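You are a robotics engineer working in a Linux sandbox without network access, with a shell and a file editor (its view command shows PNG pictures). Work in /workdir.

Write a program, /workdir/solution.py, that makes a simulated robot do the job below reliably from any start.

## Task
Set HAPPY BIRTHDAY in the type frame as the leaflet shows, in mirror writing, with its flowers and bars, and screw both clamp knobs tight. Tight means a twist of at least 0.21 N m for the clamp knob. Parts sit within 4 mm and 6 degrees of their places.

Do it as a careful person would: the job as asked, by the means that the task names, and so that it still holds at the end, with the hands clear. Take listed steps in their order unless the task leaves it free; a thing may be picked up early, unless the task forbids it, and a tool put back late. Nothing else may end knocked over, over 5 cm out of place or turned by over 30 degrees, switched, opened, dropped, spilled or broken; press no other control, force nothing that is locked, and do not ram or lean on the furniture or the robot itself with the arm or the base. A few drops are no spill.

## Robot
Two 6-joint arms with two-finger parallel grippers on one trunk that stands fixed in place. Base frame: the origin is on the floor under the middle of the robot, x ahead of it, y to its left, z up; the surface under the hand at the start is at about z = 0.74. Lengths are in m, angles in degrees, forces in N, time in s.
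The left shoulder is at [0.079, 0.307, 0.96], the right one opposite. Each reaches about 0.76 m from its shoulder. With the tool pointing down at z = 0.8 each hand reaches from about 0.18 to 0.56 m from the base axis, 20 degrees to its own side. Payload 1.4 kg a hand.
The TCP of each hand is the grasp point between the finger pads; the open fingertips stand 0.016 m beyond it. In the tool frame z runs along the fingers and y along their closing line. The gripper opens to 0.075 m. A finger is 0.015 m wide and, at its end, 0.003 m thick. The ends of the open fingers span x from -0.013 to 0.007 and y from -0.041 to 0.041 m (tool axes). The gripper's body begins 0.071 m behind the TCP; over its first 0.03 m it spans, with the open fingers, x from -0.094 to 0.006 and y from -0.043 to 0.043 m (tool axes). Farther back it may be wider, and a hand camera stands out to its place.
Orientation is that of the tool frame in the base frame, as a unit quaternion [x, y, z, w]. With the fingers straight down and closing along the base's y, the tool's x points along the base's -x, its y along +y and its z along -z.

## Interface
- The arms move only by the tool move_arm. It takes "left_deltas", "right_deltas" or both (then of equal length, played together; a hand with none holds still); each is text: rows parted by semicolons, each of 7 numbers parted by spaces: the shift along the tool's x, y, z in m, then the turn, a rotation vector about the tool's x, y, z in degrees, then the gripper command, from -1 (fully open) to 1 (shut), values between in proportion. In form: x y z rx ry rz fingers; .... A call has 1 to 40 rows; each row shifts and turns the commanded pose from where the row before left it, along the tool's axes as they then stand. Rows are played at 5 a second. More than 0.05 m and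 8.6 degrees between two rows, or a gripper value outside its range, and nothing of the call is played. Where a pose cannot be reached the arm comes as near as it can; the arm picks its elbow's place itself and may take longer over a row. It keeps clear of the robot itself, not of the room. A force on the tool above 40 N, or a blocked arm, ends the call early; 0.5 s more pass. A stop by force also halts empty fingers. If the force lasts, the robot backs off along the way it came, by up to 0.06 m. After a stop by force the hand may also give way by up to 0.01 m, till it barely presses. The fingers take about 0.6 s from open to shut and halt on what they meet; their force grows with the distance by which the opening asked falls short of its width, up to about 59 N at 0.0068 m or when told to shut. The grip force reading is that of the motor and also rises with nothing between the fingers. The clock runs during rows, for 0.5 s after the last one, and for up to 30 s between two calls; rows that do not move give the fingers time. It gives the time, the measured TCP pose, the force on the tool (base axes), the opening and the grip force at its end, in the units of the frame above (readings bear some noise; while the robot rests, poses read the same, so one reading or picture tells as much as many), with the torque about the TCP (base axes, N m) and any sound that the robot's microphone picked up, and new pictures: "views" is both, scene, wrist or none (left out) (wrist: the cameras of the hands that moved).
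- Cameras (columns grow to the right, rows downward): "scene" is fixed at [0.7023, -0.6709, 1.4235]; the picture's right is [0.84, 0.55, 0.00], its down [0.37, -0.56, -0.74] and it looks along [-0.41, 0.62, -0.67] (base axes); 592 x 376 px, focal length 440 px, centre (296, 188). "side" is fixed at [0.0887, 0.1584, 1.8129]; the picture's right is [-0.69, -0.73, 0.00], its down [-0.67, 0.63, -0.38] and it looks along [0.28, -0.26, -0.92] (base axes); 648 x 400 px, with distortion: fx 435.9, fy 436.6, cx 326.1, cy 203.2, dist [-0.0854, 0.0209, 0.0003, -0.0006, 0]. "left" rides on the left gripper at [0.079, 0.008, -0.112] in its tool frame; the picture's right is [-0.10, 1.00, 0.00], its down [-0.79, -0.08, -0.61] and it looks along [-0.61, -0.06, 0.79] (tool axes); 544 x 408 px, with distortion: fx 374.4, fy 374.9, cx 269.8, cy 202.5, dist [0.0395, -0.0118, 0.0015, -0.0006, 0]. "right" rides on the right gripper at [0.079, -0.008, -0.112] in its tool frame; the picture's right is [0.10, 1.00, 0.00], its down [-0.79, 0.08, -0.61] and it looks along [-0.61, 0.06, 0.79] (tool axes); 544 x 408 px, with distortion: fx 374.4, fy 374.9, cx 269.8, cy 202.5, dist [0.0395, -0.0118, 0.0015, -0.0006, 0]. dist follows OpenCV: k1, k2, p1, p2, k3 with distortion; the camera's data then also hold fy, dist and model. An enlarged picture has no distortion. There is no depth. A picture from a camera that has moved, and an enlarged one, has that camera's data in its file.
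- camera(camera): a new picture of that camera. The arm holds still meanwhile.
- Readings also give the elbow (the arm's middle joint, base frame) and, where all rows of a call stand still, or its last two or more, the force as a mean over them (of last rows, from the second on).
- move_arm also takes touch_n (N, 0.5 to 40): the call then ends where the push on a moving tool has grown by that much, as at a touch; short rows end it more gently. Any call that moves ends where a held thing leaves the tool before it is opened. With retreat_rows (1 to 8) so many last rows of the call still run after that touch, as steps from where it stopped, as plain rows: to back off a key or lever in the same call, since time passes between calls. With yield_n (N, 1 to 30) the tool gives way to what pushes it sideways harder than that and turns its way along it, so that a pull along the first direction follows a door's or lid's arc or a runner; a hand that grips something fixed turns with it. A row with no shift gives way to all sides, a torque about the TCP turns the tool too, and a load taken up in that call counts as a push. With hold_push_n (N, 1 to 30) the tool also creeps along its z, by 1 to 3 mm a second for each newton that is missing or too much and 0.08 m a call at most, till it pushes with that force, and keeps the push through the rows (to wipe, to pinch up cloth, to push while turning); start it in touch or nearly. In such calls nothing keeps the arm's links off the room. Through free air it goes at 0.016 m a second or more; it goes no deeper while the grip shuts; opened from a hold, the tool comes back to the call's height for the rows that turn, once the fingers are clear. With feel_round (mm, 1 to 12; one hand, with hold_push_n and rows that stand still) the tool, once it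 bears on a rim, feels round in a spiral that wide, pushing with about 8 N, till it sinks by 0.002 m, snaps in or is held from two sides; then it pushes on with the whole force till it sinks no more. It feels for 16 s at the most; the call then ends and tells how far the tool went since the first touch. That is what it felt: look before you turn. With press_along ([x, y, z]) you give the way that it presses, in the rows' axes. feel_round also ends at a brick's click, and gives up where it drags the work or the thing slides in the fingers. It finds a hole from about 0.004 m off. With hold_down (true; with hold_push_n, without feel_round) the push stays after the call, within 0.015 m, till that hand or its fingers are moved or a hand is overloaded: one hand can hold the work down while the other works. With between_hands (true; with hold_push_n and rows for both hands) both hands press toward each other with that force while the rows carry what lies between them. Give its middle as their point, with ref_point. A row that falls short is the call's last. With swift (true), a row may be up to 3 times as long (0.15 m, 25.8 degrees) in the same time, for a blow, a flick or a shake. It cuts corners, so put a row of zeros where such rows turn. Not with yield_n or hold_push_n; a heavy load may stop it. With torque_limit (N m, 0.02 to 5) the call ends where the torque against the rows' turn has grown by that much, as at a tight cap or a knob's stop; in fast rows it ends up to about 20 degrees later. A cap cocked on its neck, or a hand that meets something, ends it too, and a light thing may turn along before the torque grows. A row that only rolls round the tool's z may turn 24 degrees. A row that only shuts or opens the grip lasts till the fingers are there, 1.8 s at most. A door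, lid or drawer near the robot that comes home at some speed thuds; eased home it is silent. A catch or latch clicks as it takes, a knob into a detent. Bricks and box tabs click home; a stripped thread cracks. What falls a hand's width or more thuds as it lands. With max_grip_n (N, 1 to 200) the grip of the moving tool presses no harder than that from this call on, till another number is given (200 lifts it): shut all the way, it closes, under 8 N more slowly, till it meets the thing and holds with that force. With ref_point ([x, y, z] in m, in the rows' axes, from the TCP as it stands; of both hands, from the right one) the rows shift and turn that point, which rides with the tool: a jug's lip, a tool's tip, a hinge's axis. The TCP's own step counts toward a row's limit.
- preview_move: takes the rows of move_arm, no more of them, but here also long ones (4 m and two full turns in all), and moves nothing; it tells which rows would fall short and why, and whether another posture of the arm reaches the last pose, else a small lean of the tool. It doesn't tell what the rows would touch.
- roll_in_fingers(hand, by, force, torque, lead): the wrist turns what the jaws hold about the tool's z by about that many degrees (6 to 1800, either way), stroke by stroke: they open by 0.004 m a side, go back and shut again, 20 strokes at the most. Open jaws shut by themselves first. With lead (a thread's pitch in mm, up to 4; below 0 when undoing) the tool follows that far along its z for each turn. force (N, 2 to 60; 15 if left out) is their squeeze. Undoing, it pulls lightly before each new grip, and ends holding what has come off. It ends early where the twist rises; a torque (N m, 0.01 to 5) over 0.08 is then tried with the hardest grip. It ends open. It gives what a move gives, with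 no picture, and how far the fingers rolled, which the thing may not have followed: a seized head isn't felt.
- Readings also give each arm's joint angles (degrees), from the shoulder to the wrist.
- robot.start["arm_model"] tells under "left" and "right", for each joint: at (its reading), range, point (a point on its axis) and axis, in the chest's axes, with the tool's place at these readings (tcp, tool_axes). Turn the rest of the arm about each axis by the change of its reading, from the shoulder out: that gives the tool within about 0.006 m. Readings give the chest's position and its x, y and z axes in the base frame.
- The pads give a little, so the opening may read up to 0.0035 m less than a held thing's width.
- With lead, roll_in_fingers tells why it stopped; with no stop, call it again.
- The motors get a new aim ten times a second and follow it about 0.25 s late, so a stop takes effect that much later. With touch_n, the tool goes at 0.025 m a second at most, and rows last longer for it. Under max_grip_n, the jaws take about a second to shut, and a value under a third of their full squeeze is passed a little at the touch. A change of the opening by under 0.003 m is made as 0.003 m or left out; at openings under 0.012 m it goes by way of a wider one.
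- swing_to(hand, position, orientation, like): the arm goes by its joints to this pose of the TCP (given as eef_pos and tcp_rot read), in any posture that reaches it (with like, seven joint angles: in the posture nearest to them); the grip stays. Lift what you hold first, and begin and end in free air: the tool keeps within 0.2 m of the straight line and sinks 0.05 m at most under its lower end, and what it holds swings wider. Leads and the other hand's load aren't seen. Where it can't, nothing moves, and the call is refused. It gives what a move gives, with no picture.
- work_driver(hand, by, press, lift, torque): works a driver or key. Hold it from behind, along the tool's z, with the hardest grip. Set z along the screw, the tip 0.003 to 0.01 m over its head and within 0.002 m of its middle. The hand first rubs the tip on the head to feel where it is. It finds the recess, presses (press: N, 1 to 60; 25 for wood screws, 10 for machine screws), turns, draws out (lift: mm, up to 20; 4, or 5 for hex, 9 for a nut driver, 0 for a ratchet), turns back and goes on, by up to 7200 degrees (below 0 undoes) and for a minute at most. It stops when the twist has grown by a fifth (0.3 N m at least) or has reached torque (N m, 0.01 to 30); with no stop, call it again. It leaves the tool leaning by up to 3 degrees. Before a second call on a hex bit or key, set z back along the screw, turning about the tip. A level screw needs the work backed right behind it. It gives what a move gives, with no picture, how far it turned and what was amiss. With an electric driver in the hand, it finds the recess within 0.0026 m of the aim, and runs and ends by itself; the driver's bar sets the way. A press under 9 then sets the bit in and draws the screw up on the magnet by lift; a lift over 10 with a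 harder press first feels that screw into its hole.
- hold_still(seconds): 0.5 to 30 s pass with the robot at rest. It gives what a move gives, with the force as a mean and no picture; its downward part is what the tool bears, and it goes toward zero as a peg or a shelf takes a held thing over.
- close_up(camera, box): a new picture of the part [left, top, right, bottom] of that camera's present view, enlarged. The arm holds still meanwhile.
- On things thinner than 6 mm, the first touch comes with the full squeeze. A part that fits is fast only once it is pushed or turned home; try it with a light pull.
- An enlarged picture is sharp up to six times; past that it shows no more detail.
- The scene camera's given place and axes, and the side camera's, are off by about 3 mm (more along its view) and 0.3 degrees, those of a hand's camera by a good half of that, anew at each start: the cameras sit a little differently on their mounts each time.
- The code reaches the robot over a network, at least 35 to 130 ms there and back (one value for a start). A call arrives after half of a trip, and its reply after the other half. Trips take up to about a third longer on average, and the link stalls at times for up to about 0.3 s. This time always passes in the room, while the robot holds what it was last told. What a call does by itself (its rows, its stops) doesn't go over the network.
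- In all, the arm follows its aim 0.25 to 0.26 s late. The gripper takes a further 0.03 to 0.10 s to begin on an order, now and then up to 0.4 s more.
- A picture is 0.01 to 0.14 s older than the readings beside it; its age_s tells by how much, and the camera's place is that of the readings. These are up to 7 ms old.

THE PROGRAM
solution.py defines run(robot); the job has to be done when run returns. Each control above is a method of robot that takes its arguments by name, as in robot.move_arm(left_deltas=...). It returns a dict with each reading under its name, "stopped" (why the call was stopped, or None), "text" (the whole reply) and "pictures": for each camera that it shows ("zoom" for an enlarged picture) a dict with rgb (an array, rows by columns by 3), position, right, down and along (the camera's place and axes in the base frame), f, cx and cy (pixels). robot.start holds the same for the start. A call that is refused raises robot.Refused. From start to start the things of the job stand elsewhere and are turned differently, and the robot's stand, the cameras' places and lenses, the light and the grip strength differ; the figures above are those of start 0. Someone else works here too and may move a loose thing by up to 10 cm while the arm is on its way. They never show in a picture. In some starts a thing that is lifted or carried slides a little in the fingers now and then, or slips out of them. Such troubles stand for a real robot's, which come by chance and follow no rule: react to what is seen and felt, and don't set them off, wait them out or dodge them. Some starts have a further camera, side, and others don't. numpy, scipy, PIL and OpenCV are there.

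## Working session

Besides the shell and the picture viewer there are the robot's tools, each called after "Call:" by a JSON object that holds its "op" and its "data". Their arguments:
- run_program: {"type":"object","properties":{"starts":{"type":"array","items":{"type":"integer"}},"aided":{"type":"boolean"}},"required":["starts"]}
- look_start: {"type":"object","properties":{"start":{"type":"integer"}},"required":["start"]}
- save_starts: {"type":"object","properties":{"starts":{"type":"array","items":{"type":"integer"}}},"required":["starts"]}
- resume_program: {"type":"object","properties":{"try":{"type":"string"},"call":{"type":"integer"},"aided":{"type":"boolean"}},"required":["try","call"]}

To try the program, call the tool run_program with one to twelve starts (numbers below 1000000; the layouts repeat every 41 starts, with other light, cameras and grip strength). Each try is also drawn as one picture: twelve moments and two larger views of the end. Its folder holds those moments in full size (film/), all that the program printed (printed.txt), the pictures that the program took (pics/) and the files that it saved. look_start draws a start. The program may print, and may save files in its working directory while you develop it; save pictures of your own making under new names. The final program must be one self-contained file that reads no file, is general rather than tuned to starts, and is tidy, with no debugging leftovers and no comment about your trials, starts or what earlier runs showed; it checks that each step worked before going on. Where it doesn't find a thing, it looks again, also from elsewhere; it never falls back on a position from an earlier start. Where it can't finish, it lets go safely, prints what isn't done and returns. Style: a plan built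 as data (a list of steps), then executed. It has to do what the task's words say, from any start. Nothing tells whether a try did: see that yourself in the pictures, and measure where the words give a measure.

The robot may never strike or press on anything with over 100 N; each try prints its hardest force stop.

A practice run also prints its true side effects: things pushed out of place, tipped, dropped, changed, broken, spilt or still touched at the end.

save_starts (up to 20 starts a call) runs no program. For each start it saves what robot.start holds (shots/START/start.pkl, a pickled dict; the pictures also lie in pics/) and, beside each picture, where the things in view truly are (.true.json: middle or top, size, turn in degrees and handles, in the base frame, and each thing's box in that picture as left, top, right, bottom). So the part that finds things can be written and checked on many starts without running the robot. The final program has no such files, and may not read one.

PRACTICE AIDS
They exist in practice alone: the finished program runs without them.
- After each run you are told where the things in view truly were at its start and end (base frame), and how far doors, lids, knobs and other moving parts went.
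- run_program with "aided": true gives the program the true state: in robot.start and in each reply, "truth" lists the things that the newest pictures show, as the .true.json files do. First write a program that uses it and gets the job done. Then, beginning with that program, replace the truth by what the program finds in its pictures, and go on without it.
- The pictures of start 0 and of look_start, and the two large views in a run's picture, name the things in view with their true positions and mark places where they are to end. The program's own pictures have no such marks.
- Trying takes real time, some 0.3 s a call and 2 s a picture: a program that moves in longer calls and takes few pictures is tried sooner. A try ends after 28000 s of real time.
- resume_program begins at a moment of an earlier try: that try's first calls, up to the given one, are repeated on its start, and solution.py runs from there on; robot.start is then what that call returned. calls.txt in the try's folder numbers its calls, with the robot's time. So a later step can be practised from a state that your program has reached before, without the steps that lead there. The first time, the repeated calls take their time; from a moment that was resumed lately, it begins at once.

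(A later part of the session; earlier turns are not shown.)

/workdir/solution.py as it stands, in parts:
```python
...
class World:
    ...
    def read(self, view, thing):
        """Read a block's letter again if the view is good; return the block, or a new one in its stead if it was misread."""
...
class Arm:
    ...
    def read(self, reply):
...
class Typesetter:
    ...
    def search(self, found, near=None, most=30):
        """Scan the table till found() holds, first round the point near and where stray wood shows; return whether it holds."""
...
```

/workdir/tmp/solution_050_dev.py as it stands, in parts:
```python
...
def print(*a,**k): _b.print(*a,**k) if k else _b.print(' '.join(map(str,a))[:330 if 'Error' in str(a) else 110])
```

```bash
cd /workdir; sed -n 1780,2230p solution.py
```

```text
def table_seat(home, held=None):
    """A place on the table; the thing may be let go tilted, as held, to drop back on its face."""
    held = home if held is None else held
    return Seat([shift(10 * MM * Z) @ held], [shift(-1.5 * MM * Z) @ held], home, 6 * MM)


class Planner:
    def __init__(self, world):
        self.world, self.failed_grips, self.failed_spots = world, [], []

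    def awkwardness(self, points):
        """How far these points lie outside the part of the table where the hands work well."""
        hemmed = np.maximum(0, 0.075 - self.world.easel.gap(points * [1, 1, 0] + (TABLE + 0.07) * Z))
        return np.maximum(0, remoteness(points) - 0.55) + np.maximum(0, 0.28 - points[:, 0]) + hemmed

    def crowding(self, tools, openings, thing):
        """A cost for the hand's nearness to anything but this thing at these poses."""
        world, gap = self.world, 1.0
        centre = tools[-1][:3, 3]
        room = world.solids([thing], centre, 0.2)
        corners = np.vstack([apply(t.T, t.shape.corners) for t in world.things if t is not thing])
        corners = corners[np.linalg.norm(corners - centre, axis=1) < 0.08]
        for T, opening in itertools.product(tools, openings):
            points = apply(T, hand_points(opening))
            body = points[:len(HAND_POINTS)]
            local = apply(inv(T), corners)
            local[:, 1] = abs(local[:, 1]) - opening / 2
            gap = min(gap, room.gap(points).min(), points[:, 2].min() - TABLE, body[:, 2].min() - TABLE - 0.008,
                      room.gap(body).min() - 0.005, FINGER_BODY.gap(local).min(initial=1))
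        return np.inf if gap < -2 * MM else (max(0, 3.5 * MM - gap) / (1.5 * MM)) ** 2

    def taking(self, T, grip, thing):
        """The cost of the hand's way down to a thing at T, and how wide it opens for that."""
        tools = [raised(T @ grip.T, z) for z in (0.02, 0.01, 0)]
        options, shut = [], self.crowding(tools[2:], [grip.width], thing)
        for spare, cost in ((0.018, 0), (0.011, 2), (0.007, 6)):
            if not options or min(options)[0] > cost:
                options.append((max(shut, self.crowding(tools, [grip.width + spare], thing)) + cost, grip.width + spare))
        return min(options)

    def putting(self, seat, grip, thing):
        frame = self.world.frame.T
        last = seat.touch[-1]
        rest = pose(last[:3, :3], last[:3, 3] + (seat.home[:3, 3] - last[:3, 3]) * [0, 1, 0] + MM * Z)
        return max(self.crowding([frame @ T @ grip.T for T in seat.clear], [grip.width], thing),
                   self.crowding([frame @ rest @ grip.T], [grip.width, grip.width + 2 * seat.release], thing))

    def reach(self, hand, poses, options):
        """Strain of the arm for each of the thing's poses (first axes) and grips (last axis), there and above."""
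        tools = poses[..., None, :, :] @ np.array([grip.T for grip in options])
        return np.maximum(self.world.strain(hand, tools), self.world.strain(hand, raised(tools, 0.03)))

    def swivel(self, hand, stud, tool):
        """The longest clockwise turn, from one heading to another, of a knob on this stud with the tool so placed on it."""
        yaws = np.arange(360, -360, -4) * DEG
        poses = self.world.frame.T @ np.array([flat(*stud, yaw, POST_TOP + 8 * MM) for yaw in yaws])
        costs = self.reach(hand, poses, [Grip(tool, 0, 0)])[:, 0]
        run = max((list(run) for free, run in itertools.groupby(range(len(yaws)), lambda k: costs[k] < 4) if free), key=len, default=[0])
        return yaws[run[0]], yaws[run[-1]]

    def final_grips(self, hand, thing, seat):
        """The cost of each grip for bringing the thing into its seat with this hand."""
        options, frame = GRIPS[thing.kind], self.world.frame.T
        if seat.stud:
            leans = {round(grip.T[2, 0], 3): grip.T for grip in options}
            sweeps = {lean: -np.diff(self.swivel(hand, seat.home[:2, 3], T))[0] for lean, T in leans.items()}
            return np.array([20 / sweep + 4 * abs(grip.T[2, 0]) if (sweep := sweeps[round(grip.T[2, 0], 3)]) > 1 else np.inf for grip in options])
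        costs = 2 * self.reach(hand, frame @ np.array(seat.clear + seat.touch), options).max(0)
        for k, grip in enumerate(options):
            if seat.axis is not None and abs((seat.home @ grip.T)[:3, 1] @ seat.axis) < 0.9:
                costs[k] = np.inf
            if np.isfinite(costs[k]):
                costs[k] += grip.cost + self.putting(seat, grip, thing) + distrust(grip.T, self.failed_grips, 12 * DEG)
        return costs

    def seat_cost(self, kind, seat):
        return min(self.final_grips(hand, Thing(kind, None), seat).min() for hand in SIDE)

    def free_spots(self, thing):
        """Poses on the table, among the other things, with room around them."""
        world = self.world
        area = ConvexHull([t.T[:2, 3] for t in world.things] + world.found_at).equations
        spots = grid(np.arange(0.2, 0.7, 0.025), np.arange(-0.5, 0.55, 0.025), [TABLE])
        spots = spots[(spots[:, :2] @ area[:, :2].T + area[:, 2]).max(1) < -0.005]
        for spot in self.failed_spots[-4:]:
            spots = spots[np.linalg.norm(spots - spot, axis=1) > 0.07]
        room = world.solids([thing])
        gaps = room.gap(spots + 4 * MM * Z)
        poses = np.array([flat(x, y, yaw) for (x, y, _), yaw in
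                          itertools.product(spots[gaps >= min(0.036, np.percentile(gaps, 90))], np.arange(0, 360, 30) * DEG)])
        if thing.shape.radius > 0.05:
            gaps = np.array([room.gap(apply(T, np.linspace([-0.085, 0, 0.004], [0.085, 0, 0.004], 9))).min() for T in poses])
            poses = poses[gaps >= min(0.024, np.percentile(gaps, 98))]
        return poses

    def relays(self, thing, T, hand, options, spots, onward):
        """Moves of a thing at T to one of these spots, from each of which it costs onward to go on."""
        costs = self.reach(hand, T, options) + [grip.cost for grip in options]
        moves = []
        for k in np.flatnonzero(np.isfinite(costs)):
            totals = costs[k] + onward + self.reach(hand, spots, [options[k]])[:, 0] + 4 * np.linalg.norm(spots[:, :3, 3] - T[:3, 3], axis=1)
            moves += [Move(RELAY_COST + totals[i], thing, T, hand, options[k], table_seat(self.world.in_frame(spots[i])))
                      for i in np.argsort(totals)[:12:4] if np.isfinite(totals[i])]
        return moves

    def plan(self, things, seat, busy):
        """The best next move for one of these things: into the seat, or to a place on the table that suits it better."""
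        kind = things[0].kind
        final = {hand: self.final_grips(hand, things[0], seat) + SWITCH_COST * (hand != busy) for hand in SIDE}
        options, moves = GRIPS[kind], []
        starts = [(thing, thing.T @ turn(yaw * Z)) for thing in things for yaw in (0, np.pi)[:1 + (kind in TWO_WAYS)]]
        for (thing, T), hand in itertools.product(starts, SIDE):
            costs = self.reach(hand, T, options) + final[hand]
            moves += [Move(cost, thing, T, hand, grip, seat) for cost, grip in zip(costs, options) if np.isfinite(cost)]
        best, least = self.cheapest(moves, seat), min(costs.min() for costs in final.values())
        if best is None or best.cost > RELAY_COST + least:
            spots = self.free_spots(things[0])
            onward = np.min([(self.reach(hand, spots, options) + final[hand]).min(1) for hand in SIDE], 0)
            moves = [move for (thing, T), hand in itertools.product(starts, SIDE) for move in self.relays(thing, T, hand, options, spots, onward)]
            best = self.cheapest(moves, seat, best)
        if best is None or best.cost > 3 * RELAY_COST + least:
            best = self.cheapest([move for thing in things for move in self.rough_moves(thing, 2.5 * RELAY_COST + least)], seat, best)
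        return best

    def rough_moves(self, thing, onward=0.0):
        options, moves = rough_grips(thing.kind), []
        for hand in SIDE:
            costs = self.reach(hand, thing.T, options) + [grip.cost for grip in options]
            moves += [Move(costs[k] + onward, thing, thing.T, hand, options[k], None) for k in np.argsort(costs)[:200] if np.isfinite(costs[k])]
        return moves

    def turning(self, kind, R, spots):
        """For a thing on its side at each of these spots, the least strain of a grip that can stand it up."""
        T = lying(kind, R)
        options = [grip for grip in any_grips(Thing(kind, T)) if grip.T[2, 2] < -0.45 and grip.cost < 1]
        return np.min([self.reach(hand, spots @ T, options) for hand in SIDE], (0, 2), initial=TURN_COST)

    def resting_places(self, thing, here):
        """For each way in which a thing can lie: the turn, the free spots and their costs; the nearer to upright, the cheaper."""
        kind, spots = thing.kind, self.free_spots(thing)
        bother = 4 * np.linalg.norm(spots[:, :3, 3] - here, axis=1) + 200 * self.awkwardness(spots[:, :3, 3])
        return [(R, spots, bother + TURN_COST * rank + (self.turning(kind, R, spots) if rank == 1 and kind != 'bar' else 0))
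                for rank, R in attitudes(kind)]

    def set_downs(self, kind, hand, grip, places):
        """Seats at these resting places for a thing in this grip, with their costs."""
        seats = []
        for R, spots, bother in places:
            tilts = [a * R @ grip.T[:3, 1] for a in (0, -12, 12, -22, 22)] + [a * X for a in (-38, 38) if kind == 'bar' and abs(R[2, 2]) > 0.5]
            for tilt in tilts:
                held = lying(kind, rot(tilt * DEG) @ R)
                tool = held @ grip.T
                if tool[2, 2] < -0.55 and apply(tool, HAND_POINTS)[:, 2].min() > 0.01:
                    costs = self.reach(hand, spots @ held, [grip])[:, 0] + bother + min(6, tilt @ tilt / 11 ** 2)
                    seats += [(costs[i], table_seat(self.world.in_frame(spots[i]) @ lying(kind, R), self.world.in_frame(spots[i]) @ held))
                              for i in np.argsort(costs)[:20:4] if np.isfinite(costs[i])]
        return seats

    def righting(self, thing):
        """The best move to bring a fallen thing to the table, upright or nearer to it."""
        moves, places, options = [], self.resting_places(thing, thing.middle), any_grips(thing)
        options = [grip for grip in options if np.isfinite(self.taking(thing.T, grip, thing)[0])]
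        for hand in SIDE if options else ():
            moves += [Move(cost + grip.cost + more, thing, thing.T, hand, grip, seat)
                      for cost, grip in zip(self.reach(hand, thing.T, options), options) if np.isfinite(cost)
                      for more, seat in self.set_downs(thing.kind, hand, grip, places)]
        return self.cheapest(moves, None)

    def cheapest(self, moves, seat, best=None):
        """The best of these moves once the room for the hand is reckoned in."""
        for move in sorted(moves, key=lambda move: move.cost):
            if best is not None and move.cost > best.cost:
                break
            extra, move.opening = self.taking(move.T, move.grip, move.thing)
            extra += distrust(move.T @ move.grip.T, move.thing.failures[1:])
            relay = move.seat is not None and move.seat is not seat and np.isfinite(extra)
            move.cost += extra + (self.putting(move.seat, move.grip, move.thing) if relay else 0)
            if move.cost < (best.cost if best else np.inf):
                best = move
        return best

    def takeable(self, thing):
        """The least cost of gripping a thing where it lies."""
        options = GRIPS[thing.kind]
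        moves = [Move(cost, thing, thing.T, hand, grip, None) for hand in SIDE
                 for cost, grip in zip(self.reach(hand, thing.T, options), options) if np.isfinite(cost)]
        return getattr(self.cheapest(moves, None), 'cost', np.inf)

    def best_stroke(self, strokes, touched):
        """The best of these strokes once the room for the hand is reckoned in."""
        best, at_start = Stroke(np.inf), {}
        for stroke in sorted(strokes, key=lambda stroke: stroke.cost):
            key = stroke.T.tobytes()
            if stroke.cost < best.cost and key not in at_start:
                at_start[key] = self.crowding([shift(stroke.start + z * Z) @ stroke.T for z in (0.015, 0)], [0], touched)
            stroke.cost += at_start.get(key, 0)
            if touched and stroke.cost < best.cost:
                stroke.cost += distrust(stroke.T, touched.failures[1:])
                stroke.cost += self.crowding([shift(share * stroke.end - 2 * MM * Z) @ stroke.T for share in (0.5, 1)], [0], touched)
            best = min(best, stroke, key=lambda stroke: stroke.cost)
        return best

    def stroke_strain(self, hand, turns, *places):
        """The arm's greatest strain with each of these turns at these places."""
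        tools = np.array([turns] * len(places))
        for stack, place in zip(tools, places):
            stack[:, :3, 3] += place
        return self.world.strain(hand, tools).max(0)

    def pushing(self, start, end):
        way = unit(end - start)
        turns = np.array([turn(-tilt * np.cross(Z, way)) @ downward(np.zeros(3), np.arctan2(way[1], way[0]) + yaw, lean) @ shift(-TIP)
                          for tilt, yaw, lean in grid([10, 20, 30, 40], [-90, 0, 90, 180], range(-10, 45, 10)) * DEG])
        return self.best_stroke([Stroke(cost + 3 * (1 + T[2, 2]), hand, T, start, end) for hand in SIDE
                                 for cost, T in zip(self.stroke_strain(hand, turns, start, end, start + 0.025 * Z), turns)], None)

    def free_ways(self, thing):
        """For each direction in which a thing can slide to a handier place: the way, and a cost that falls with the gain."""
        room, paper, ways = self.world.solids([thing]), KDTree(self.world.paper), []
        rim = apply(thing.T, thing.shape.edges[:, :3]) * [1, 1, 0] + (TABLE + 3 * MM) * Z
        least = min(4 * MM, room.gap(rim).min() - MM)
        for yaw in np.arange(0, 360, 10) * DEG:
            steps = np.arange(1, 7)[:, None] * 7 * MM * rot(yaw * Z)[:, 0]
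            free = np.array(list(itertools.takewhile(lambda way: room.gap(rim + way).min() > least, steps))).reshape(-1, 3)
            gains = self.awkwardness(thing.middle[None]) - self.awkwardness(thing.middle + free)
            shoves = np.cumsum([paper.query(rim + way)[0].min() < 7 * MM for way in free])
            costs = [200 * max(0, 0.02 - room.gap(rim + way).min()) + 4 * shove - 400 * gain for way, shove, gain in zip(free, shoves, gains)]
            ways += [(way, cost) for way, cost, gain in zip(free, costs, gains) if cost == min(costs) and gain > 8 * MM]
        return ways

    def hooks(self, thing, yaw):
        """Poses of the shut hand, reaching along this heading, in which its fingertips lie just over a thing's far rim."""
        ahead, fingers = rot(yaw * Z)[:, 0], hand_points(0)[len(HAND_POINTS):]
        column = thing.middle + np.arange(40)[:, None] * MM * Z
        line = column[thing.solids.gap(column) < 0][-2] + np.arange(90)[:, None] * MM * ahead
        rim, heights, poses = line[thing.solids.gap(line) < 0][-1], np.arange(-10, 16)[:, None, None] * MM * Z, []
        for lean, roll in grid([30, 40, 46, 50, 54, 57, 60, 63, 66], [0, -45, 45, -75, 75, -90, 90]) * DEG:
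            T = downward(rim, yaw, lean) @ turn(roll * Z) @ shift(-TIP)
            T = shift((4 * MM - ((apply(T, fingers[fingers[:, 2] > FINGERTIP - MM]) - rim) @ ahead).min()) * ahead) @ T
            points = apply(T, fingers[fingers[:, 2] > -0.03]) + heights
            free = (thing.solids.gap(points.reshape(-1, 3)).reshape(len(heights), -1).min(1) > 0) & (points[..., 2].min(1) > TABLE + 5 * MM)
            poses += [shift(height) @ T for height in heights[free][:1, 0]]
        return np.array([T for T in poses if apply(T, HAND_POINTS)[:, 2].min() > TABLE + 8 * MM]).reshape(-1, 4, 4)

    def drawing(self, thing):
        """The best stroke to draw a thing to a handier place by leaning on its far rim, without tipping it."""
        strokes, ways, extents = [], self.free_ways(thing), np.ptp(thing.shape.corners, axis=0)
        tall, press = abs(thing.T[2, :3]) @ extents, (12 + 8 * WEIGHT.get(thing.kind, 0)) * MM
        for hand, aside in itertools.product(SIDE, np.arange(-40, 41, 10) * DEG):
            out = thing.middle - shoulder(hand)
            yaw = np.arctan2(out[1], out[0]) + aside
            turns = self.hooks(thing, yaw) if np.hypot(*out[:2]) < 0.77 else ()
            for way, gain in ways if len(turns) else ():
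                askew = np.arccos(np.clip(-unit(way) @ rot(yaw * Z)[:, 0], -1, 1)) / (25 * DEG)
                tipping = 1.5 * (tall * abs(unit(way) @ thing.T[:3, :3]) / extents).max() ** 6
                start, end = 2 * MM * Z, way + 5 * MM * unit(way)
                costs = self.stroke_strain(hand, turns, start, end, 0.03 * Z) + gain + askew ** 2 + tipping
                strokes += [Stroke(cost, hand, T, start, end, way, press) for cost, T in zip(costs, turns) if np.isfinite(cost) and askew < 2.5]
        return self.best_stroke(strokes, thing)


# ---------------------------------------------------------------- the job

PITCH, KNOB_SEATED = 1.0 * MM, 21 * MM
EASY_MOVE = 5
# Readings of the twist (N m) hold up to 0.1 of the joints' friction, and tight is 0.21.
RUNNING_TWIST, TIGHT_TWIST, FULL_TWIST = 0.15, 0.32, 0.4


class Typesetter:
    def __init__(self, robot):
        self.robot, self.world = robot, World()
        self.arms = {hand: Arm(robot, self.world, hand) for hand in SIDE}
        self.planner, self.dice = Planner(self.world), np.random.default_rng(0)
        self.busy, self.parts, self.lost_at, self.fallen = 'left', {}, {}, []

    def take_turn(self, hand):
        """The arm of this hand, with the other one out of its way."""
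        for other in self.arms.values():
            if other.hand != hand:
                other.park()
        self.busy = hand
        return self.arms[hand]

    # Looking.

    def look(self, arm):
        """Take a picture with the arm's camera and learn from it; return the things that it showed."""
        view = arm.view = arm.picture()
        self.world.aim(view)
        tool = arm.tool
        margin = grid([-.0015, .0015], [-.0015, .002], [-.0015, .0015])
        view.cover(apply(tool, prism(rectangle(0.096, 0.14, (-0.042, 0)), -0.09, -0.056)))
        for s in (-1, 1):
            view.cover(apply(tool, ((FINGER[:, None] + margin).reshape(-1, 3) + Y * arm.width / 2) * [1, s, 1]))
        if arm.held:
            view.balance(self.world.grey[arm.hand])
            self.check_grasp(arm, view)
            for hull in arm.held.shape.hulls:
                view.cover(apply(tool @ arm.grasp, (hull[:, None] + margin).reshape(-1, 3)))
        self.world.balance(view)
        view.things = self.world.observe(view)
        return view.things

    def check_grasp(self, arm, view):
        """See how the held thing lies between the fingers, and whether it has slid."""
        tool, thing = arm.tool, arm.held
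        T = tool @ arm.first_grasp
        axes = carry(T[:3, 3] - apply(tool, TIP)) @ np.kron(np.eye(2), tool[:3, :3])
        pivot = 0.2 if thing.kind == 'knob' else 1
        doubts = [axes @ np.diag((d * spread(1, 1)) ** 2) @ axes.T for d in ([0.8, 0.8, 0.6, 0.4, pivot, 0.4], [3.5, 1.2, 3.5, 0.8, 5 * pivot, 0.8])]
        stayed, slid = [fit_edges(view, thing.shape, T, doubt, play, Solids([]), True) for doubt, play in zip(doubts, (2 * MM, 9 * MM))]
        shares = [fit.share if fit is not None and fit.count >= 15 else 0 for fit in (stayed, slid)]
        if shares[1] > max(0.55, shares[0] + 0.18):
            arm.grasp = arm.first_grasp = inv(tool) @ slid.T
            arm.grasp_share = shares[1]
        elif shares[0] > max(0.5, arm.grasp_share - 0.05):
            arm.grasp, arm.grasp_share = inv(tool) @ stayed.T, max(shares[0], arm.grasp_share)
        along = seek_ends(view, thing.shape, stayed, doubts[0], Solids([]), 24 * MM) if thing.kind == 'bar' else None
        if along is not None and along.share > max(0.65, *shares):
            arm.grasp = arm.first_grasp = inv(tool) @ along.T

    def scan(self, points, weights, heights, earlier=()):
        """Look from wherever shows the most weight of these points, from another side than the earlier views; return the view."""
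        world, best, centre = self.world, (0, None, None), weights @ points / weights.sum()
        for hand, arm in self.arms.items():
            n = 1500
            targets = points[self.dice.choice(len(points), n, p=weights / weights.sum())]
            yaws, leans, tilts = self.dice.uniform([-180, -25, -25], [180, 45, 25], (n, 3)).T * DEG
            poses = np.array([downward(np.zeros(3), yaw, lean) @ turn(tilt * X) for yaw, lean, tilt in zip(yaws, leans, tilts)])
            sight = poses[:, :3, :3] @ [-0.45, 0, 0.893]
            eyes = targets + sight * (self.dice.uniform(*heights, n) / sight[:, 2])[:, None]
            poses[:, :3, 3] = eyes - poses[:, :3, :3] @ HAND_CAMERA[hand][:3, 3]
            costs = world.strain(hand, poses) + abs(world.angles_for(hand, poses) - world.angles(hand)).max(1) + 3 * (hand != self.busy)
            bulk, blind = arm.bulk()[::3], arm.blind_view()
            for k in np.flatnonzero(np.isfinite(costs))[:150]:
                body = apply(poses[k], bulk)
                if body[:, 2].min() > world.cruise + 0.005 and world.easel.gap(body).min() > 0.035 and (body[:, 1] * SIDE[hand]).min() > -0.25:
                    blind.T = poses[k] @ HAND_CAMERA[hand]
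                    gain = weights @ (self.shown(blind, points) * np.minimum(blind.detail(points), 1 / heights[0] / 3)) / (1 + costs[k] / 12)
                    gain *= min([1] + [np.linalg.norm(unit(blind.eye - centre) - unit(view.eye - centre)) for view in earlier])
                    best = max(best, (gain, hand, poses[k]), key=lambda option: option[0])
        if not best[0]:
            raise Trouble('there is no place left to look from')
        arm = self.take_turn(best[1])
        arm.rise()
        arm.opening = 0.0
        arm.travel(best[2])
        self.look(arm)
        return arm.view

    def shown(self, view, points):
        corners = points[:, None] + grid([-0.018, 0.018], [-0.018, 0.018], [0])
        return view.shows(corners).all(1) & (view.detail(points) > 0.7) & ~self.world.easel.hide(points, view.eye, 0.01)

    def overview(self):
        """The view from the fixed camera."""
        picture = self.robot.camera(camera='scene')['pictures']['scene']
        view = View(picture, 'scene')
        view.T = camera_pose(picture)
        self.world.balance(view)
        return view

    def search(self, found, near=None, most=30):
        """Scan the table till found() holds, first round the point near and where stray wood shows; return whether it holds."""
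        world, centre, sightings = self.world, self.world.frame.T[:3, 3], []
        points = grid(*[np.arange(a, b, 0.025) for a, b in WORK_AREA.T], [TABLE + 0.015])
        points = points[(points[:, 0] > centre[0] - 0.22) & (remoteness(points) < 0.77) & (world.easel.gap(points) > 0.01)]
        weights, interest = np.exp(-(np.linalg.norm(points - centre, axis=1) / 0.48) ** 4), np.full(len(points), 12.0)
        if near is not None:
            weights += 50 * np.exp(-((points - near)[:, :2] ** 2).sum(1) / 0.08 ** 2)
        for k in range(most):
            if found():
                break
            view = view if k else self.overview()
            sightings.append((view.eye, world.wood(view)))
            hinted = np.linalg.norm(points[:, None] - world.strays(sightings), axis=2).min(1, initial=1) < 0.03
            view = self.scan(points, weights + hinted * interest, (0.24, 0.34) if k < 15 and near is None else (0.2, 0.3))
            shown = self.shown(view, points)
            weights[shown] *= 0.15
            interest[shown & hinted] *= 0.5
        return found()

    def inspect(self, thing, most):
        """Look at a thing from close above, each time from another side; yield the eye and the pose seen, in the frame's axes."""
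        views, corners = [], thing.shape.corners
        for _ in range(most):
            points = apply(thing.T, np.linspace(corners.min(0), corners.max(0), 5 if thing.kind in LONG else 2))
            views.append(self.scan(points, np.ones(len(points)), (0.17, 0.27), views[-2:]))
            T = self.world.fit_freely(views[-1], thing)
            if T is not None:
                yield self.world.in_frame(views[-1].T)[:3, 3], self.world.in_frame(T)

    def locate(self, kind):
        """Find a thing that may lie anyhow by its colours, and view it from all sides; return its pose and whether it lies flat."""
        world, known, witnesses = self.world, list(self.world.things), []
        near = self.lost_at.get(kind, world.frame.T[:3, 3])
        points = grid(*[np.arange(a, b, 0.006) for a, b in WORK_AREA.T], TABLE + np.arange(9, 45, 7) * MM)
        points = points[world.easel.gap(points) > 0.01]
        signs, spots = np.zeros((0, len(points))), grid(*[np.arange(a + 0.04, b - 0.08, 0.025) for a, b in WORK_AREA.T], [TABLE + 0.015])
        weights, centre = np.exp(-np.linalg.norm((spots - near)[:, :2], axis=1) / 0.05), None
        favour = 0.7 + 0.3 * np.exp(-np.linalg.norm(points - near, axis=1) / 0.15)
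        for _ in range(32):
            if centre is None:
                view = self.scan(spots, weights, (0.2, 0.3))
                weights[self.shown(view, spots)] *= 0.1
            else:
                view = self.scan(centre + grid([-0.02, 0.02], [-0.02, 0.02], [0]) * (2 if kind in LONG else 0.5), np.ones(4),
                                 (0.15, 0.25), [w.view for w in sharp])
            for thing in [t for t in world.things if t.kind == kind and t not in known]:
                world.remove(thing)
            witnesses.append(Witness(view, [t for t in world.things if t.sure], world.easel))
            signs = np.vstack([signs, witnesses[-1].signs(kind, points)])
            count = np.isfinite(signs).sum(0)
            support = np.exp(np.nansum(np.log(signs + 0.03), 0) / np.maximum(count, 1)) * (1 - 0.3 ** count) * favour
            k = next(k for k in np.argsort(-support) if 0 < witnesses[-1].room.gap(points[k:k + 1]) < (0.025 if points[k, 2] > TABLE + 0.02 else 9))
            centre = points[k] if support[k] > 0.17 else None
            sharp = [w for w, sign in zip(witnesses, signs[:, k]) if sign > 0.1 and w.view.detail(points[k]) > 0.8]
            if centre is not None and len(sharp) >= 4:
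                found = find_pose(sharp[-6:], kind, centre, world.floor(centre))
                if found:
                    self.lost_at[kind] = centre
                    return found
                favour *= 1 - 0.7 * np.exp(-((points - centre)[:, :2] ** 2).sum(1) / 0.03 ** 2)
        raise Trouble(f'no {kind} was found')

    # Handling.

    def pick(self, arm, thing, grip, opening):
        """Close in on the thing, grip it and lift it."""
        self.lost_at[thing.kind] = thing.middle
        arm.rise()
        arm.opening = opening
        arm.travel(arm.above(thing.T @ grip.T))
        first_try, thing.failures = not thing.failures, (*thing.failures, thing.T @ grip.T)
        if thing not in (self.look(arm) or self.look(arm)) and (first_try or not thing.sure) and not grip.rough:
            thing.missed = 1
            raise Trouble(f'the {thing.kind} is not where it was')
        if not np.isfinite(self.planner.taking(thing.T, grip, thing)[0]):
            raise Trouble(f'something is in the way of the {thing.kind}')
        arm.glide(thing.T @ grip.T)
        self.look(arm)
        if arm.settle(thing.T @ grip.T, np.array([1.5, 1.5, 1.2, 2, 2, 2]) * spread(1, 1), TIP) > 4.5:
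            raise Trouble(f'the hand does not get to the {thing.kind}')
        grasp = inv(arm.tool) @ thing.T
        arm.fingers(0, max_grip_n=200)
        if not (6 * MM if grip.rough else grip.width - 2.8 * MM) < arm.width < grip.width + 2 * MM:
            arm.fingers(opening)
            thing.missed = 1
```

```bash
cd /workdir; sed -n 2230,2700p solution.py
```

```text
            thing.missed = 1
            raise Trouble(f'the fingers did not close on the {thing.kind}')
        self.world.remove(thing)
        thing.failures = ()
        grasp = shift(apply(grasp, grip.T[:3, 3]) * [1, 0, 1]) @ inv(grip.T)
        arm.take(thing, squared(grasp, thing.kind, arm.width) if grip.rough else grasp)
        arm.rise()
        self.look(arm)

    def lower(self, arm, seat, tolerance=np.array([1, 1.5, 1.5, 1, 2, 1.5])):
        """Bring the held thing into its seat."""
        world = self.world

        def tool_at(T):
            return world.frame.T @ T @ inv(arm.grasp)

        arm.travel(arm.above(tool_at(seat.clear[0])))
        self.look(arm)
        if not (arm.held.placed or seat.stud) and world.solids().gap(apply(world.frame.T @ seat.home, arm.held.shape.edges[:, :3])).min() < 0:
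            raise Trouble(f'something lies where the {arm.held.kind} was to go')
        for T in seat.clear:
            if abs(offset(arm.tool, tool_at(T))[:3]).max() > 2 * MM:
                arm.glide(tool_at(T), pace=6 * MM)
                self.look(arm)
            miss = arm.settle(tool_at(T), tolerance * spread(1, 1) * (1 if T is seat.clear[-1] else 1.6), arm.grasp[:3, 3])
            if miss > 3.5:
                raise Trouble(f'the {arm.held.kind} does not get to its place')
        arm.glide(*map(tool_at, seat.touch), pace=4 * MM, touching=True)

    def put(self, arm, seat, rough=False):
        """Bring the held thing into its seat and let go; return whether it is seen to lie there."""
        world, thing = self.world, arm.held
        spot = apply(world.frame.T, seat.home[:3, 3])
        try:
            self.lower(arm, seat)
            hang = apply(arm.tool @ arm.grasp, thing.shape.corners)[:, 2].min() - world.floor(spot)
            if hang > seat.hang and (thing.placed or arm.bumps < 2):
                raise Trouble(f'the {thing.kind} does not go down')
        except Trouble:
            if not thing.placed:
                arm.bumps += 1
                self.planner.failed_spots.append(spot)
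            raise
        arm.fingers(arm.width + 2 * MM + 2 * seat.release)
        thing.T, thing.merit = world.frame.T @ seat.home, 1.0
        self.lost_at[thing.kind] = thing.middle
        world.add(thing, np.r_[2.5 * MM, 2.5 * MM, LYING_FLAT[2:5], (4 if rough else 1) * min(5 * DEG, 2 * MM / thing.shape.radius)])
        if thing.placed:
            world.make_room(thing)
        if seat.shove:
            arm.glide(shift(seat.shove * world.frame.T[:3, 0] + 1.5 * MM * (Y + Z)) @ arm.tool, pace=5 * MM, touching=True, rest=1)
            arm.glide(shift(-4 * MM * world.frame.T[:3, 0]) @ arm.tool, rest=0, touching=True)
        if rough:
            arm.glide(arm.tool @ shift(-15 * MM * Z), rest=0, touching=True)
        arm.rise()
        return thing in self.look(arm) and not (thing.placed and hang > 3 * MM)

    def lay_down(self, arm):
        """Lay the held thing on a free part of the table, as upright as the grasp allows; return whether it is seen to stand there."""
        planner, thing, grip = self.planner, arm.held, Grip(inv(arm.grasp), arm.width, 0)
        thing.placed = False
        seats = sorted(planner.set_downs(thing.kind, arm.hand, grip, planner.resting_places(thing, arm.tool[:3, 3])), key=lambda s: s[0])
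        if not seats:
            raise Trouble(f'there is no place to lay the {thing.kind} down')
        _, seat = min(seats[:25], key=lambda s: s[0] + planner.putting(s[1], grip, thing) + 3 * self.dice.random())
        return self.put(arm, seat, True) and seat.home[2, 2] > 0.9

    def stroke(self, stroke, moved, degrees):
        """Make a stroke that moves these things by their ways and may turn them so far; return the things seen afterwards."""
        arm, start = self.take_turn(stroke.hand), shift(stroke.start) @ stroke.T
        arm.rise()
        arm.opening = 0.0
        arm.travel(arm.above(start))
        self.look(arm)
        arm.glide(start)
        if arm.settle(start, spread(1.5, 3), TIP) > 4:
            raise Trouble('the fingers do not get to the start of their stroke')
        ends = [shift(p - stroke.press * Z) @ stroke.T for p in (stroke.start, stroke.end)]
        arm.glide(*ends[not stroke.press:], pace=5 * MM, touching=True)
        arm.glide(shift(4 * MM * unit(stroke.start - stroke.end) + stroke.press * Z) @ arm.tool, touching=True, rest=0)
        for thing, way in moved.items():
            thing.T = shift(way) @ thing.T
            self.world.loosen(thing, 2 + np.linalg.norm(way) / MM / 10, min(degrees, 3 * MM / thing.shape.radius / DEG))
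        arm.rise()
        return self.look(arm)

    def push(self, start, end, moved):
        """Push with shut fingertips from one point of the frame to another."""
        stroke = self.planner.pushing(*apply(self.world.frame.T, np.array([start, end])))
        if stroke.hand is None:
            raise Trouble('there is no room to push')
        self.stroke(stroke, moved, 4)

    def bring_in(self, thing, move):
        """Make this move with a thing that lies badly for the hands, or draw it nearer if that is the easier way."""
        stroke = self.planner.drawing(thing) if move is None or move.cost > EASY_MOVE else Stroke(np.inf)
        if stroke.hand and (move is None or stroke.cost < move.cost - EASY_MOVE):
            self.lost_at[thing.kind] = thing.middle + stroke.way
            thing.failures += (stroke.T,)
            thing.missed = thing not in self.stroke(stroke, {thing: stroke.way}, 15)
            thing.failures = thing.failures[:-1]
        elif move:
            self.make(move, True)
        else:
            raise Trouble(f'the {thing.kind} is out of reach')

    def take_for(self, kind, seat):
        """Get a thing of this kind into a hand that can bring it into the seat; return that arm."""
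        world, second_looks = self.world, 0
        for _ in range(14):
            if not self.search(lambda: world.loose(kind), self.lost_at.get(kind), 16):
                self.rescue(kind)
                continue
            move = self.planner.plan(world.loose(kind), seat, self.busy)
            if move is None or move.seat is None:
                thing = move.thing if move else world.loose(kind)[0]
                self.bring_in(thing, self.planner.cheapest(self.planner.rough_moves(thing), None))
                continue
            if move.seat is seat and move.thing.unread and second_looks < 4:
                second_looks += 1
                self.scan(move.thing.middle[None], np.ones(1), (0.17, 0.27), [self.arms[self.busy].view][:second_looks - 1])
                continue
            arm = self.make(move, move.seat is not seat)
            if arm.held:
                return arm
        raise Trouble(f'the {kind} could not be taken')

    def make(self, move, relay):
        arm, move.thing.T = self.take_turn(move.hand), move.T
        self.pick(arm, move.thing, move.grip, move.opening)
        if relay:
            move.thing.missed = not (self.lay_down(arm) if move.grip.rough else self.put(arm, move.seat))
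        return arm

    def rescue(self, kind):
        """Find a fallen thing and turn it over, grip by grip, till it stands upright on the table."""
        world, failures = self.world, (np.eye(4),)
        for _ in range(8):
            T, lies_flat = self.locate(kind)
            if lies_flat and world.floor(T[:3, 3]) == TABLE and (abs(T[2, 2]) if kind == 'bar' else T[2, 2]) > 0.9:
                return
            doubt = spread(1.5, 2 * MM / SHAPES[kind].radius / DEG) * ([1, 1, 0.3, 0.3, 0.3, 1] if lies_flat else 1)
            thing = world.add(Thing(kind, T, 1.0, SAFE_LEAD, failures=failures), doubt)
            try:
                move = self.planner.righting(thing)
                self.make(move, True) if move else self.bring_in(thing, None)
            finally:
                world.remove(thing)
        raise Trouble(f'the {kind} does not come upright')

    def let_go(self):
        """After trouble: lift the hands clear, and lay down on the table whatever they still hold."""
        self.arms[self.busy].command_known = False
        for arm in self.arms.values():
            if arm.dropped:
                self.lost_at[arm.dropped] = arm.tool[:3, 3]
                self.fallen, arm.dropped = self.fallen + [arm.dropped] * (arm.dropped not in self.fallen), None
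            if arm.held:
                arm.fingers(0)
            elif arm.width > 6 * MM and not arm.opening:
                arm.fingers(arm.width + 10 * MM)
            arm.rise()
            thing = arm.held
            if thing and (not self.lay_down(arm) or thing.kind in self.fallen):
                self.world.remove(thing)
                self.fallen += [thing.kind] * (thing.kind not in self.fallen)

    def recover(self):
        self.let_go()
        while self.fallen:
            self.rescue(self.fallen[0])
            self.fallen.pop(0)

    # The steps.

    def find_frame(self):
        """Find the frame and the leaflet behind it, from well above the table."""
        for arm in self.arms.values():
            arm.swing(ik(arm.hand, arm.home()))
        for x, y, yaw, hand in itertools.product((0.38, 0.3), (0.17, 0.06), (60, 30), SIDE):
            arm = self.take_turn(hand)
            arm.opening = 0.0
            arm.travel(downward([x, y * SIDE[hand], 0.93], -yaw * DEG * SIDE[hand], -5 * DEG))
            self.look(arm)
            if self.world.frame_guess is not None:
                break
        else:
            raise Trouble('the type frame was not found')
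        frame, found = self.world.frame_guess, []
        for hand, lean in ((arm.hand, 35), *itertools.product(SIDE, (45, 25))):
            arm = self.take_turn(hand)
            arm.travel(downward([frame[0, 3] - 0.06, frame[1, 3] + 0.06 * SIDE[hand], 0.98], -15 * DEG * SIDE[hand], lean * DEG))
            self.look(arm)
            found.append(find_leaflet(arm.view, frame))
            if found[-1][0] > 0.55:
                break
        self.world.easel = EASEL.at(max(found, key=lambda entry: entry[0])[1])
        for _ in range(8):
            if self.world.frame is None:
                points = apply(self.world.frame_guess, grid([-0.08, 0, 0.08], [-0.1, 0, 0.1], [BED]))
                self.scan(points, self.dice.uniform(0.5, 1, len(points)), (0.27, 0.38))
        if self.world.frame is None:
            raise Trouble('the type frame was not seen clearly')

    def find_parts(self):
        self.search(lambda: not self.world.lacking(), most=20)
        self.world.found_at = [thing.T[:2, 3] for thing in self.world.things]

    def fetch_far_parts(self):
        """While the frame is empty the hand can reach low over it: bring in the parts that lie behind it."""
        world, planner = self.world, self.planner
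        for _ in range(24):
            for thing in [t for t in world.things if not t.sure]:
                self.search(lambda: not world.lacking()[thing.kind], thing.middle, 4)
            far = [thing for kind in STOCK for thing in world.loose(kind) if world.in_frame(thing.T)[0, 3] > 0 and planner.takeable(thing) > 6]
            if not far:
                break
            self.bring_in(far[0], planner.cheapest(planner.rough_moves(far[0]), None))

    def set_part(self, name, kind, seat, place):
        """Bring a part into its seat in the frame and make sure that it lies flat there."""
        thing, seen = next((t for t in self.world.things if t.placed and np.array_equal(t.place, place)), None), False
        if thing is None:
            arm = self.take_for(kind, seat)
            thing, thing.placed, thing.place = arm.held, True, place
            self.planner.failed_grips.append(inv(arm.grasp))
            seen = self.put(arm, seat) and kind not in LONG and place[1, 3] < INSIDE[1] - WIDTH[kind]
        if not (seen or self.lies_flat(thing)):
            self.world.remove(thing)
            self.fallen.append(kind)
            if kind not in LONG or not self.ease_in(thing):
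                raise Trouble(f'the {kind} does not lie flat in the frame')
            self.fallen.pop()
        self.parts[name], self.planner.failed_grips = thing, []

    def lies_flat(self, thing):
        """Whether the thing lies flat on the frame's bed, going by where sight lines from different sides to its top corners cross."""
        top, lines, flat_enough = thing.shape.hulls[0][4:], [], False
        for eye, T in self.inspect(thing, 8):
            lines.append((apply(T, top), unit(eye - apply(T, top))))
            rise = crossings(*map(np.array, zip(*lines)))[:, 2].max() - BED - top[0, 2]
            baseline = max(np.linalg.norm(sights - lines[-1][1], axis=1).mean() for _, sights in lines)
            flat_enough = rise < (4.5 if thing.kind in LONG else 3) * MM
            if (flat_enough and baseline > 0.45) or len(lines) == 4:
                break
        return flat_enough

    def ease_in(self, thing):
        """If a long part rests with one end on a side rail, push it along and then square till it drops in; return whether it did."""
        world, place = self.world, thing.place[0, 3]
        T = world.in_frame(self.locate(thing.kind)[0])
        middle = apply(T, BAR[2] / 2 * Z)
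        side = np.sign(middle[1] + 0.1 * T[2, 0] * T[1, 0])
        x, y, _ = middle + T[:3, 0] * np.sign(T[1, 0]) * side * BAR[0] / 2
        if abs(T[2, 2]) < 0.95 or abs(T[1, 0]) < 0.99 or not -0.035 < middle[0] - place < 0.005 or middle[2] > RAIL_TOP + BAR[2] / 2:
            return False
        face, height = thing.shape.corners[:, 1].max(), RAIL_TOP + 4 * MM
        self.push([x, y + 12 * MM * side, height + 2 * MM], [x, (INSIDE[1] - MM) * side, height + 2 * MM], {})
        self.push([x - face - 0.017, 0.071 * side, height], [place - face + 2 * MM, 0.071 * side, height], {})
        thing.T = world.frame.T @ flat((place + middle[0]) / 2, 0, np.pi / 2, BED)
        world.add(thing, np.r_[2 * MM + abs(place - middle[0]) / 3, 1.5 * MM, LYING_FLAT[2:5], 3 * DEG])
        if not self.lies_flat(thing):
            world.remove(thing)
        return thing in world.things

    def outline(self, name):
        """A part's corners, in the frame's axes."""
        thing = self.parts[name]
        return apply(self.world.in_frame(thing.T), thing.shape.corners)

    def lay_bar(self, row, x):
        """Lay a spacing bar at x, or as far short of it as the arms need."""
        if row:
            face = min(self.outline(name)[:, 0].min() for name in self.parts) - BAR[1] / 2
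            seats = [bar_seat(face, gap * MM, 0) for gap in (5, 8, 11, 14, 17, 20) if face - gap * MM > -0.035 or gap == 5]
        else:
            seats = [bar_seat(x, 4.5 * MM, 13.5 * MM)] + [bar_seat(x, gap * MM, 0) for gap in (12, 20, 28)]
        costs = [self.planner.seat_cost('bar', seat) + (3 if row else 4) * k for k, seat in enumerate(seats)]
        self.set_part(('bar', row), 'bar', seats[np.argmin(costs)], flat(x, 0, np.pi / 2, BED))

    def set_block(self, row, k, x, y):
        kind, bar = ROWS[row][k], self.world.in_frame(self.parts['bar', row].T)
        face = bar[0, 3] + (y - bar[1, 3]) * bar[0, 0] / bar[1, 0] - BAR[1] / 2
        backed = face > x + DEPTH / 2 - 4 * MM
        gap = max(0, self.outline((row, k - 1))[:, 1].max() - (y - WIDTH[kind] / 2)) if k else 0
        last = k == len(ROWS[row]) - 1
        seat = block_seat(face - DEPTH / 2, y, gap + 4 * MM, (13 if last else 6 if k else 4) * MM, (16 if backed else 13) * MM)
        if last:
            seat.hang = 4.5 * MM
        self.set_part((row, k), kind, seat, flat(x, y, -np.pi / 2, BED))

    def shortfall(self, name):
        """How far a part lies short of its place toward the far rail, at its worst corner."""
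        thing = self.parts[name]
        return apply(thing.place, thing.shape.corners)[:, 0].min() - self.outline(name)[:, 0].min()

    def push_up(self, names, allowed):
        """Push those of these parts that lie short toward the far rail, with all that is before them.

        What still looks a little short after several pushes has gone as far as it goes.
        """
        pushes = Counter()
        for _ in range(2 * len(names) + 4):
            excess = {name: self.shortfall(name) - np.interp(pushes[name], (1, 4), (allowed, 3.6 * MM)) for name in names}
            name = max(excess, key=excess.get)
            thing, corners = self.parts[name], self.outline(name)
            if excess[name] < 0:
                return
            pushes[name] += 1
            y = corners[:, 1].mean()
            if thing.kind == 'bar':
                y += np.clip(8 * (corners[corners[:, 1] < y, 0].min() - corners[corners[:, 1] > y, 0].min()), -0.04, 0.04)
            home = apply(thing.place, thing.shape.corners)[:, 0].min()
            moved = {t: (self.world.frame.T @ t.place - t.T)[:3, 3] * X for t in self.parts.values() if t is thing or t.place[0, 3] > home + 0.02}
            self.push([corners[:, 0].min() - 11 * MM, y, BED + 7 * MM], [home + 4 * MM, y, BED + 7 * MM], moved)
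            next(self.inspect(thing, 3), None)
        raise Trouble('the type does not close up')

    def lay_clamp(self, x):
        self.set_part('clamp', 'clamp', clamp_seat(x), flat(x, 0, np.pi / 2, BED))

    def roll(self, arm, stud, tool, yaws, heights, **options):
        """Turn the hand about a stud, from the first of these headings and heights of the knob to the second."""
        n = int(abs(yaws[1] - yaws[0]) / (7.5 * DEG)) + 3
        arm.follow([self.world.angles_for(arm.hand, self.world.frame.T @ flat(*stud, np.interp(s, (0, 1), yaws), np.interp(s, (0, 1), heights)) @ tool)
                    for s in eased(n)], **options)

    def start_knob(self, k):
        """Press a knob onto its stud and turn it till a light pull shows that the thread has caught."""
        world, stud = self.world, STUDS[k]
        arm = self.take_for('knob', knob_seat(stud))
        for aside in grid([0, -1, 1], [0, -1, 1])[[0, 0, 1, 2, 3, 6, 0]] * 1.2 * MM:
            yaws = self.planner.swivel(arm.hand, stud, inv(arm.grasp))
            seat = knob_seat(stud + aside, yaws[0])
            self.lower(arm, seat, np.array([0.6, 0.6, 1.5, 1, 1, 4]))
            self.roll(arm, stud, inv(arm.grasp), yaws, [seat.touch[0][2, 3]] * 2, touching=True)
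            low = arm.tool
            arm.glide(shift(7 * MM * Z) @ low, pace=3 * MM, touching=True)
            if (arm.tool - low)[2, 3] < 3 * MM and world.in_frame(low @ arm.grasp)[2, 3] < STUD_TOP - MM:
                thing, thing.placed, thing.T = arm.held, True, world.frame.T @ flat(*stud, 0, STUD_TOP - 5 * MM)
                arm.glide(low, pace=3 * MM, touching=True, rest=0)
                arm.fingers(2 * (KNOB_RADIUS + seat.release))
                self.parts['knob', k] = world.add(thing, np.r_[0.3 * MM, 0.3 * MM, 1.5 * MM, LYING_FLAT[3:5], DEG])
                return
        raise Trouble('the knob does not catch on its stud')

    def grip_knob(self, arm, k, tool, yaw, force, look):
        """Take hold of a knob on its stud with the hand at this heading; return the knob's height."""
        world, stud, thing = self.world, STUDS[k], self.parts['knob', k]
        height, opening = world.in_frame(thing.T)[2, 3], 2 * KNOB_RADIUS + 12 * MM
        goal = world.frame.T @ flat(*stud, yaw, height) @ tool
        now = world.in_frame(arm.tool @ inv(tool))
        if arm.opening > 2 * KNOB_RADIUS and np.linalg.norm(now[:3, 3] - [*stud, height]) < 0.01 and now[2, 2] > np.cos(4 * DEG):
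            arm.opening = opening
            self.roll(arm, stud, tool, (yaw + 0.3 - (yaw + 0.3 - heading(now)) % (2 * np.pi), yaw), [height] * 2, rest=1)
            arm.command_known = False
        else:
            arm.rise()
            arm.opening = opening
            arm.travel(arm.above(goal))
            self.look(arm)
            arm.glide(goal)
        if look:
            self.look(arm)
            height = max(POST_TOP, world.in_frame(thing.T)[2, 3])
        arm.settle(world.frame.T @ flat(*stud, yaw, height) @ tool, np.array([1.8, 1.8, 1.8, 2, 2, 5]) * spread(1, 1), TIP)
        arm.fingers(0, max_grip_n=force)
        if abs(arm.width - 2 * KNOB_RADIUS) > 3 * MM:
            raise Trouble('the fingers did not close on the knob')
        return height

    def tighten_knob(self, k):
        """Run a knob down stroke by stroke till it resists; then draw it up in small steps with the full grip, reading the twist."""
        world, stud, thing = self.world, STUDS[k], self.parts['knob', k]
        options = [(cost + SWITCH_COST * (hand != self.busy), hand, grip.T) for hand in SIDE
                   for cost, grip in zip(self.planner.final_grips(hand, thing, knob_seat(stud)), GRIPS['knob'])]
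        _, hand, tool = min(options, key=lambda option: option[0])
        arm, (first, last), resists = self.take_turn(hand), self.planner.swivel(hand, stud, tool), False
        for count in range(int(8 * 2 * np.pi / (first - last)) + 5):
            height = self.grip_knob(arm, k, tool, first, 200 if resists else 35, resists or count % 2 == 0)
            yaws, twists = np.arange(first, max(last, first - 70 * DEG), -4 * DEG) if resists else np.linspace(first, last, 4), [0]
            for step in zip(yaws, yaws[1:]):
                self.roll(arm, stud, tool, step, [height - 0.5 * MM] * 2, touching=True, rest=0)
                twists.append(arm.reply[hand + '_ft_torque'][2])
                if min(twists[-2:]) > FULL_TWIST if resists else twists[-1] > RUNNING_TWIST:
                    break
            arm.fingers(2 * KNOB_RADIUS + 12 * MM)
            if resists and max(map(min, twists, twists[1:])) > TIGHT_TWIST and height < KNOB_SEATED + 2 * MM:
                return arm.rise()
            thing.T = shift(-min(PITCH * (first - step[1]) / (2 * np.pi), height - POST_TOP) * Z) @ thing.T
            world.cov[world.slots[thing][2], world.slots[thing][2]] += (0.4 * MM) ** 2
            resists = max(twists) > RUNNING_TWIST
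        raise Trouble('the knob does not come tight')

    def proof_read(self):
        """See that every part lies flat in its place."""
        parts = {thing for thing in self.parts.values() if thing.place is not None}
        for thing in parts:
            self.world.loosen(thing, 1, 0.7 * MM / thing.shape.radius / DEG)
        unseen, views = {thing for thing in parts if thing.kind in WIDTH}, []
        while unseen and len(views) < 4:
            points = np.array([thing.middle for thing in unseen])
            views.append(self.scan(points, np.ones(len(points)), (0.2, 0.28), views))
            unseen -= views[-1].things
        misses = {thing: offset(thing.place, self.world.in_frame(thing.T)) for thing in parts}
        for thing, miss in misses.items():
            if thing in unseen or np.linalg.norm(miss[:3]) > 4 * MM or abs(miss[5]) > 6 * DEG:
                raise Trouble(f'the {thing.kind} is not in its place')

    def finish(self):
        for arm in self.arms.values():
            arm.park()


def make_plan():
    """The steps, each as its description, its method and that method's arguments."""
    steps = [('find the type frame', Typesetter.find_frame, ()), ('find the parts', Typesetter.find_parts, ()),
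             ('fetch the parts behind the frame', Typesetter.fetch_far_parts, ())]
    x = INSIDE[0]
    for row, text in enumerate(ROWS):
        steps.append((f'lay spacing bar {row + 1}', Typesetter.lay_bar, (row, x - BAR[1] / 2)))
        if row:
            steps.append(('close up the first row', Typesetter.push_up, ([('bar', row)], 1.5 * MM)))
        x, y = x - BAR[1] - DEPTH, -INSIDE[1]
        for k, kind in enumerate(text):
            steps.append((f'set {kind} of {text}', Typesetter.set_block, (row, k, x + DEPTH / 2, y + WIDTH[kind] / 2)))
            y += WIDTH[kind]
    steps += [('close up the second row', Typesetter.push_up, ([(1, k) for k in range(len(ROWS[1]))], 2 * MM)),
              ('lay the clamp bar', Typesetter.lay_clamp, (x - CLAMP[1] / 2,))]
    for k in range(len(STUDS)):
        steps += [(f'start knob {k + 1} on its stud', Typesetter.start_knob, (k,)), (f'screw knob {k + 1} tight', Typesetter.tighten_knob, (k,))]
    return steps + [('check the forme', Typesetter.proof_read, ()), ('take the hands clear', Typesetter.finish, ())]


PLAN = make_plan()
ATTEMPTS = 7


def carry_out(job, step):
    """Do one step, recovering and trying again after trouble; return the last trouble if it stays undone."""
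    _, method, arguments = step
    job.arms[job.busy].command_known, trouble = False, None
    for _ in range(ATTEMPTS):
        try:
            if trouble:
                job.recover()
            return method(job, *arguments)
        except Exception as error:
            trouble = error
    return trouble


def run(robot):
    job = Typesetter(robot)
    for k, step in enumerate(PLAN):
        trouble = carry_out(job, step)
        if trouble:
            carry_out(job, ('let go', Typesetter.let_go, ()))
            carry_out(job, PLAN[-1])
            print(f'Stopped: {trouble}. Not done: ' + '; '.join(text for text, _, _ in PLAN[k:]) + '.')
            return
    print('The type is set and both knobs are tight.')
```

```bash
cd /workdir; cat > tmp/lint.py <<'E'
import ast,sys,re,collections
src=open('/workdir/solution.py').read();t=ast.parse(src)
loads=collections.Counter();attrs=collections.Counter()
for n in ast.walk(t):
    if isinstance(n,ast.Name) and isinstance(n.ctx,ast.Load): loads[n.id]+=1
    if isinstance(n,ast.Attribute) and isinstance(n.ctx,ast.Load): attrs[n.attr]+=1
for n in t.body:
    if isinstance(n,(ast.FunctionDef,ast.ClassDef)) and not loads[n.name]: print('unused top',n.name)
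    if isinstance(n,ast.Assign):
        for m in ast.walk(n):
            if isinstance(m,ast.Name) and isinstance(m.ctx,ast.Store) and not loads[m.id]: print('unused const',m.id)
    if isinstance(n,(ast.Import,ast.ImportFrom)):
        for a in n.names:
            if not loads[a.asname or a.name]: print('unused import',a.name)
    if isinstance(n,ast.ClassDef):
        for m in n.body:
            if isinstance(m,ast.FunctionDef) and not attrs[m.name] and m.name!='__init__': print('unused method',n.name,m.name)
            if isinstance(m,ast.AnnAssign) and not attrs[m.target.id]: print('unused field',n.name,m.target.id)
for n in ast.walk(t):
    if isinstance(n,ast.Attribute) and isinstance(n.ctx,ast.Store) and not attrs[n.attr]: print('unused attr',n.attr,n.lineno)
    if isinstance(n,ast.FunctionDef):
        l={m.id for m in ast.walk(n) if isinstance(m,ast.Name) and isinstance(m.ctx,ast.Load)}
        for m in ast.walk(n):
            if isinstance(m,ast.Name) and isinstance(m.ctx,ast.Store) and m.id not in l and m.id!='_': print('unused local',n.name,m.id,m.lineno)
        for a in n.args.args:
            if a.arg not in l and a.arg!='self': print('unused arg',n.name,a.arg)
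import builtins
defined=set(dir(builtins))|{m.id for m in ast.walk(t) if isinstance(m,ast.Name) and isinstance(m.ctx,ast.Store)}|{m.name for m in ast.walk(t) if isinstance(m,(ast.FunctionDef,ast.ClassDef,ast.ExceptHandler))}|{m.arg for m in ast.walk(t) if isinstance(m,ast.arg)}|{a.asname or a.name for m in ast.walk(t) if isinstance(m,(ast.Import,ast.ImportFrom)) for a in m.names}
print('undefined',[k for k in loads if k not in defined])
L=src.splitlines();print('max',max(map(len,L)),'>140:',sum(len(l)>140 for l in L),'>150:',[i+1 for i,l in enumerate(L) if len(l)>150])
for i,l in enumerate(L):
    if l.startswith('# ---') and (L[i-1] or L[i-2]): print('spacing',i+1)
print([ (i+1,l.strip()) for i,l in enumerate(L) if re.search(r'\b(log|print|open|truth|pickle|debug|TODO)\(',l) and 'np.log' not in l])
E
python3 tmp/lint.py; grep -h -i "twist\|height" runs/050_start64/printed.txt | tail -30 | cut -c1-200
```

```text
undefined []
max 158 >140: 28 >150: [874, 1185, 2554]
spacing 883
spacing 1328
[(2689, "print(f'Stopped: {trouble}. Not done: ' + '; '.join(text for text, _, _ in PLAN[k:]) + '.')"), (2691, "print('The type is set and both knobs are tight.')")]
```

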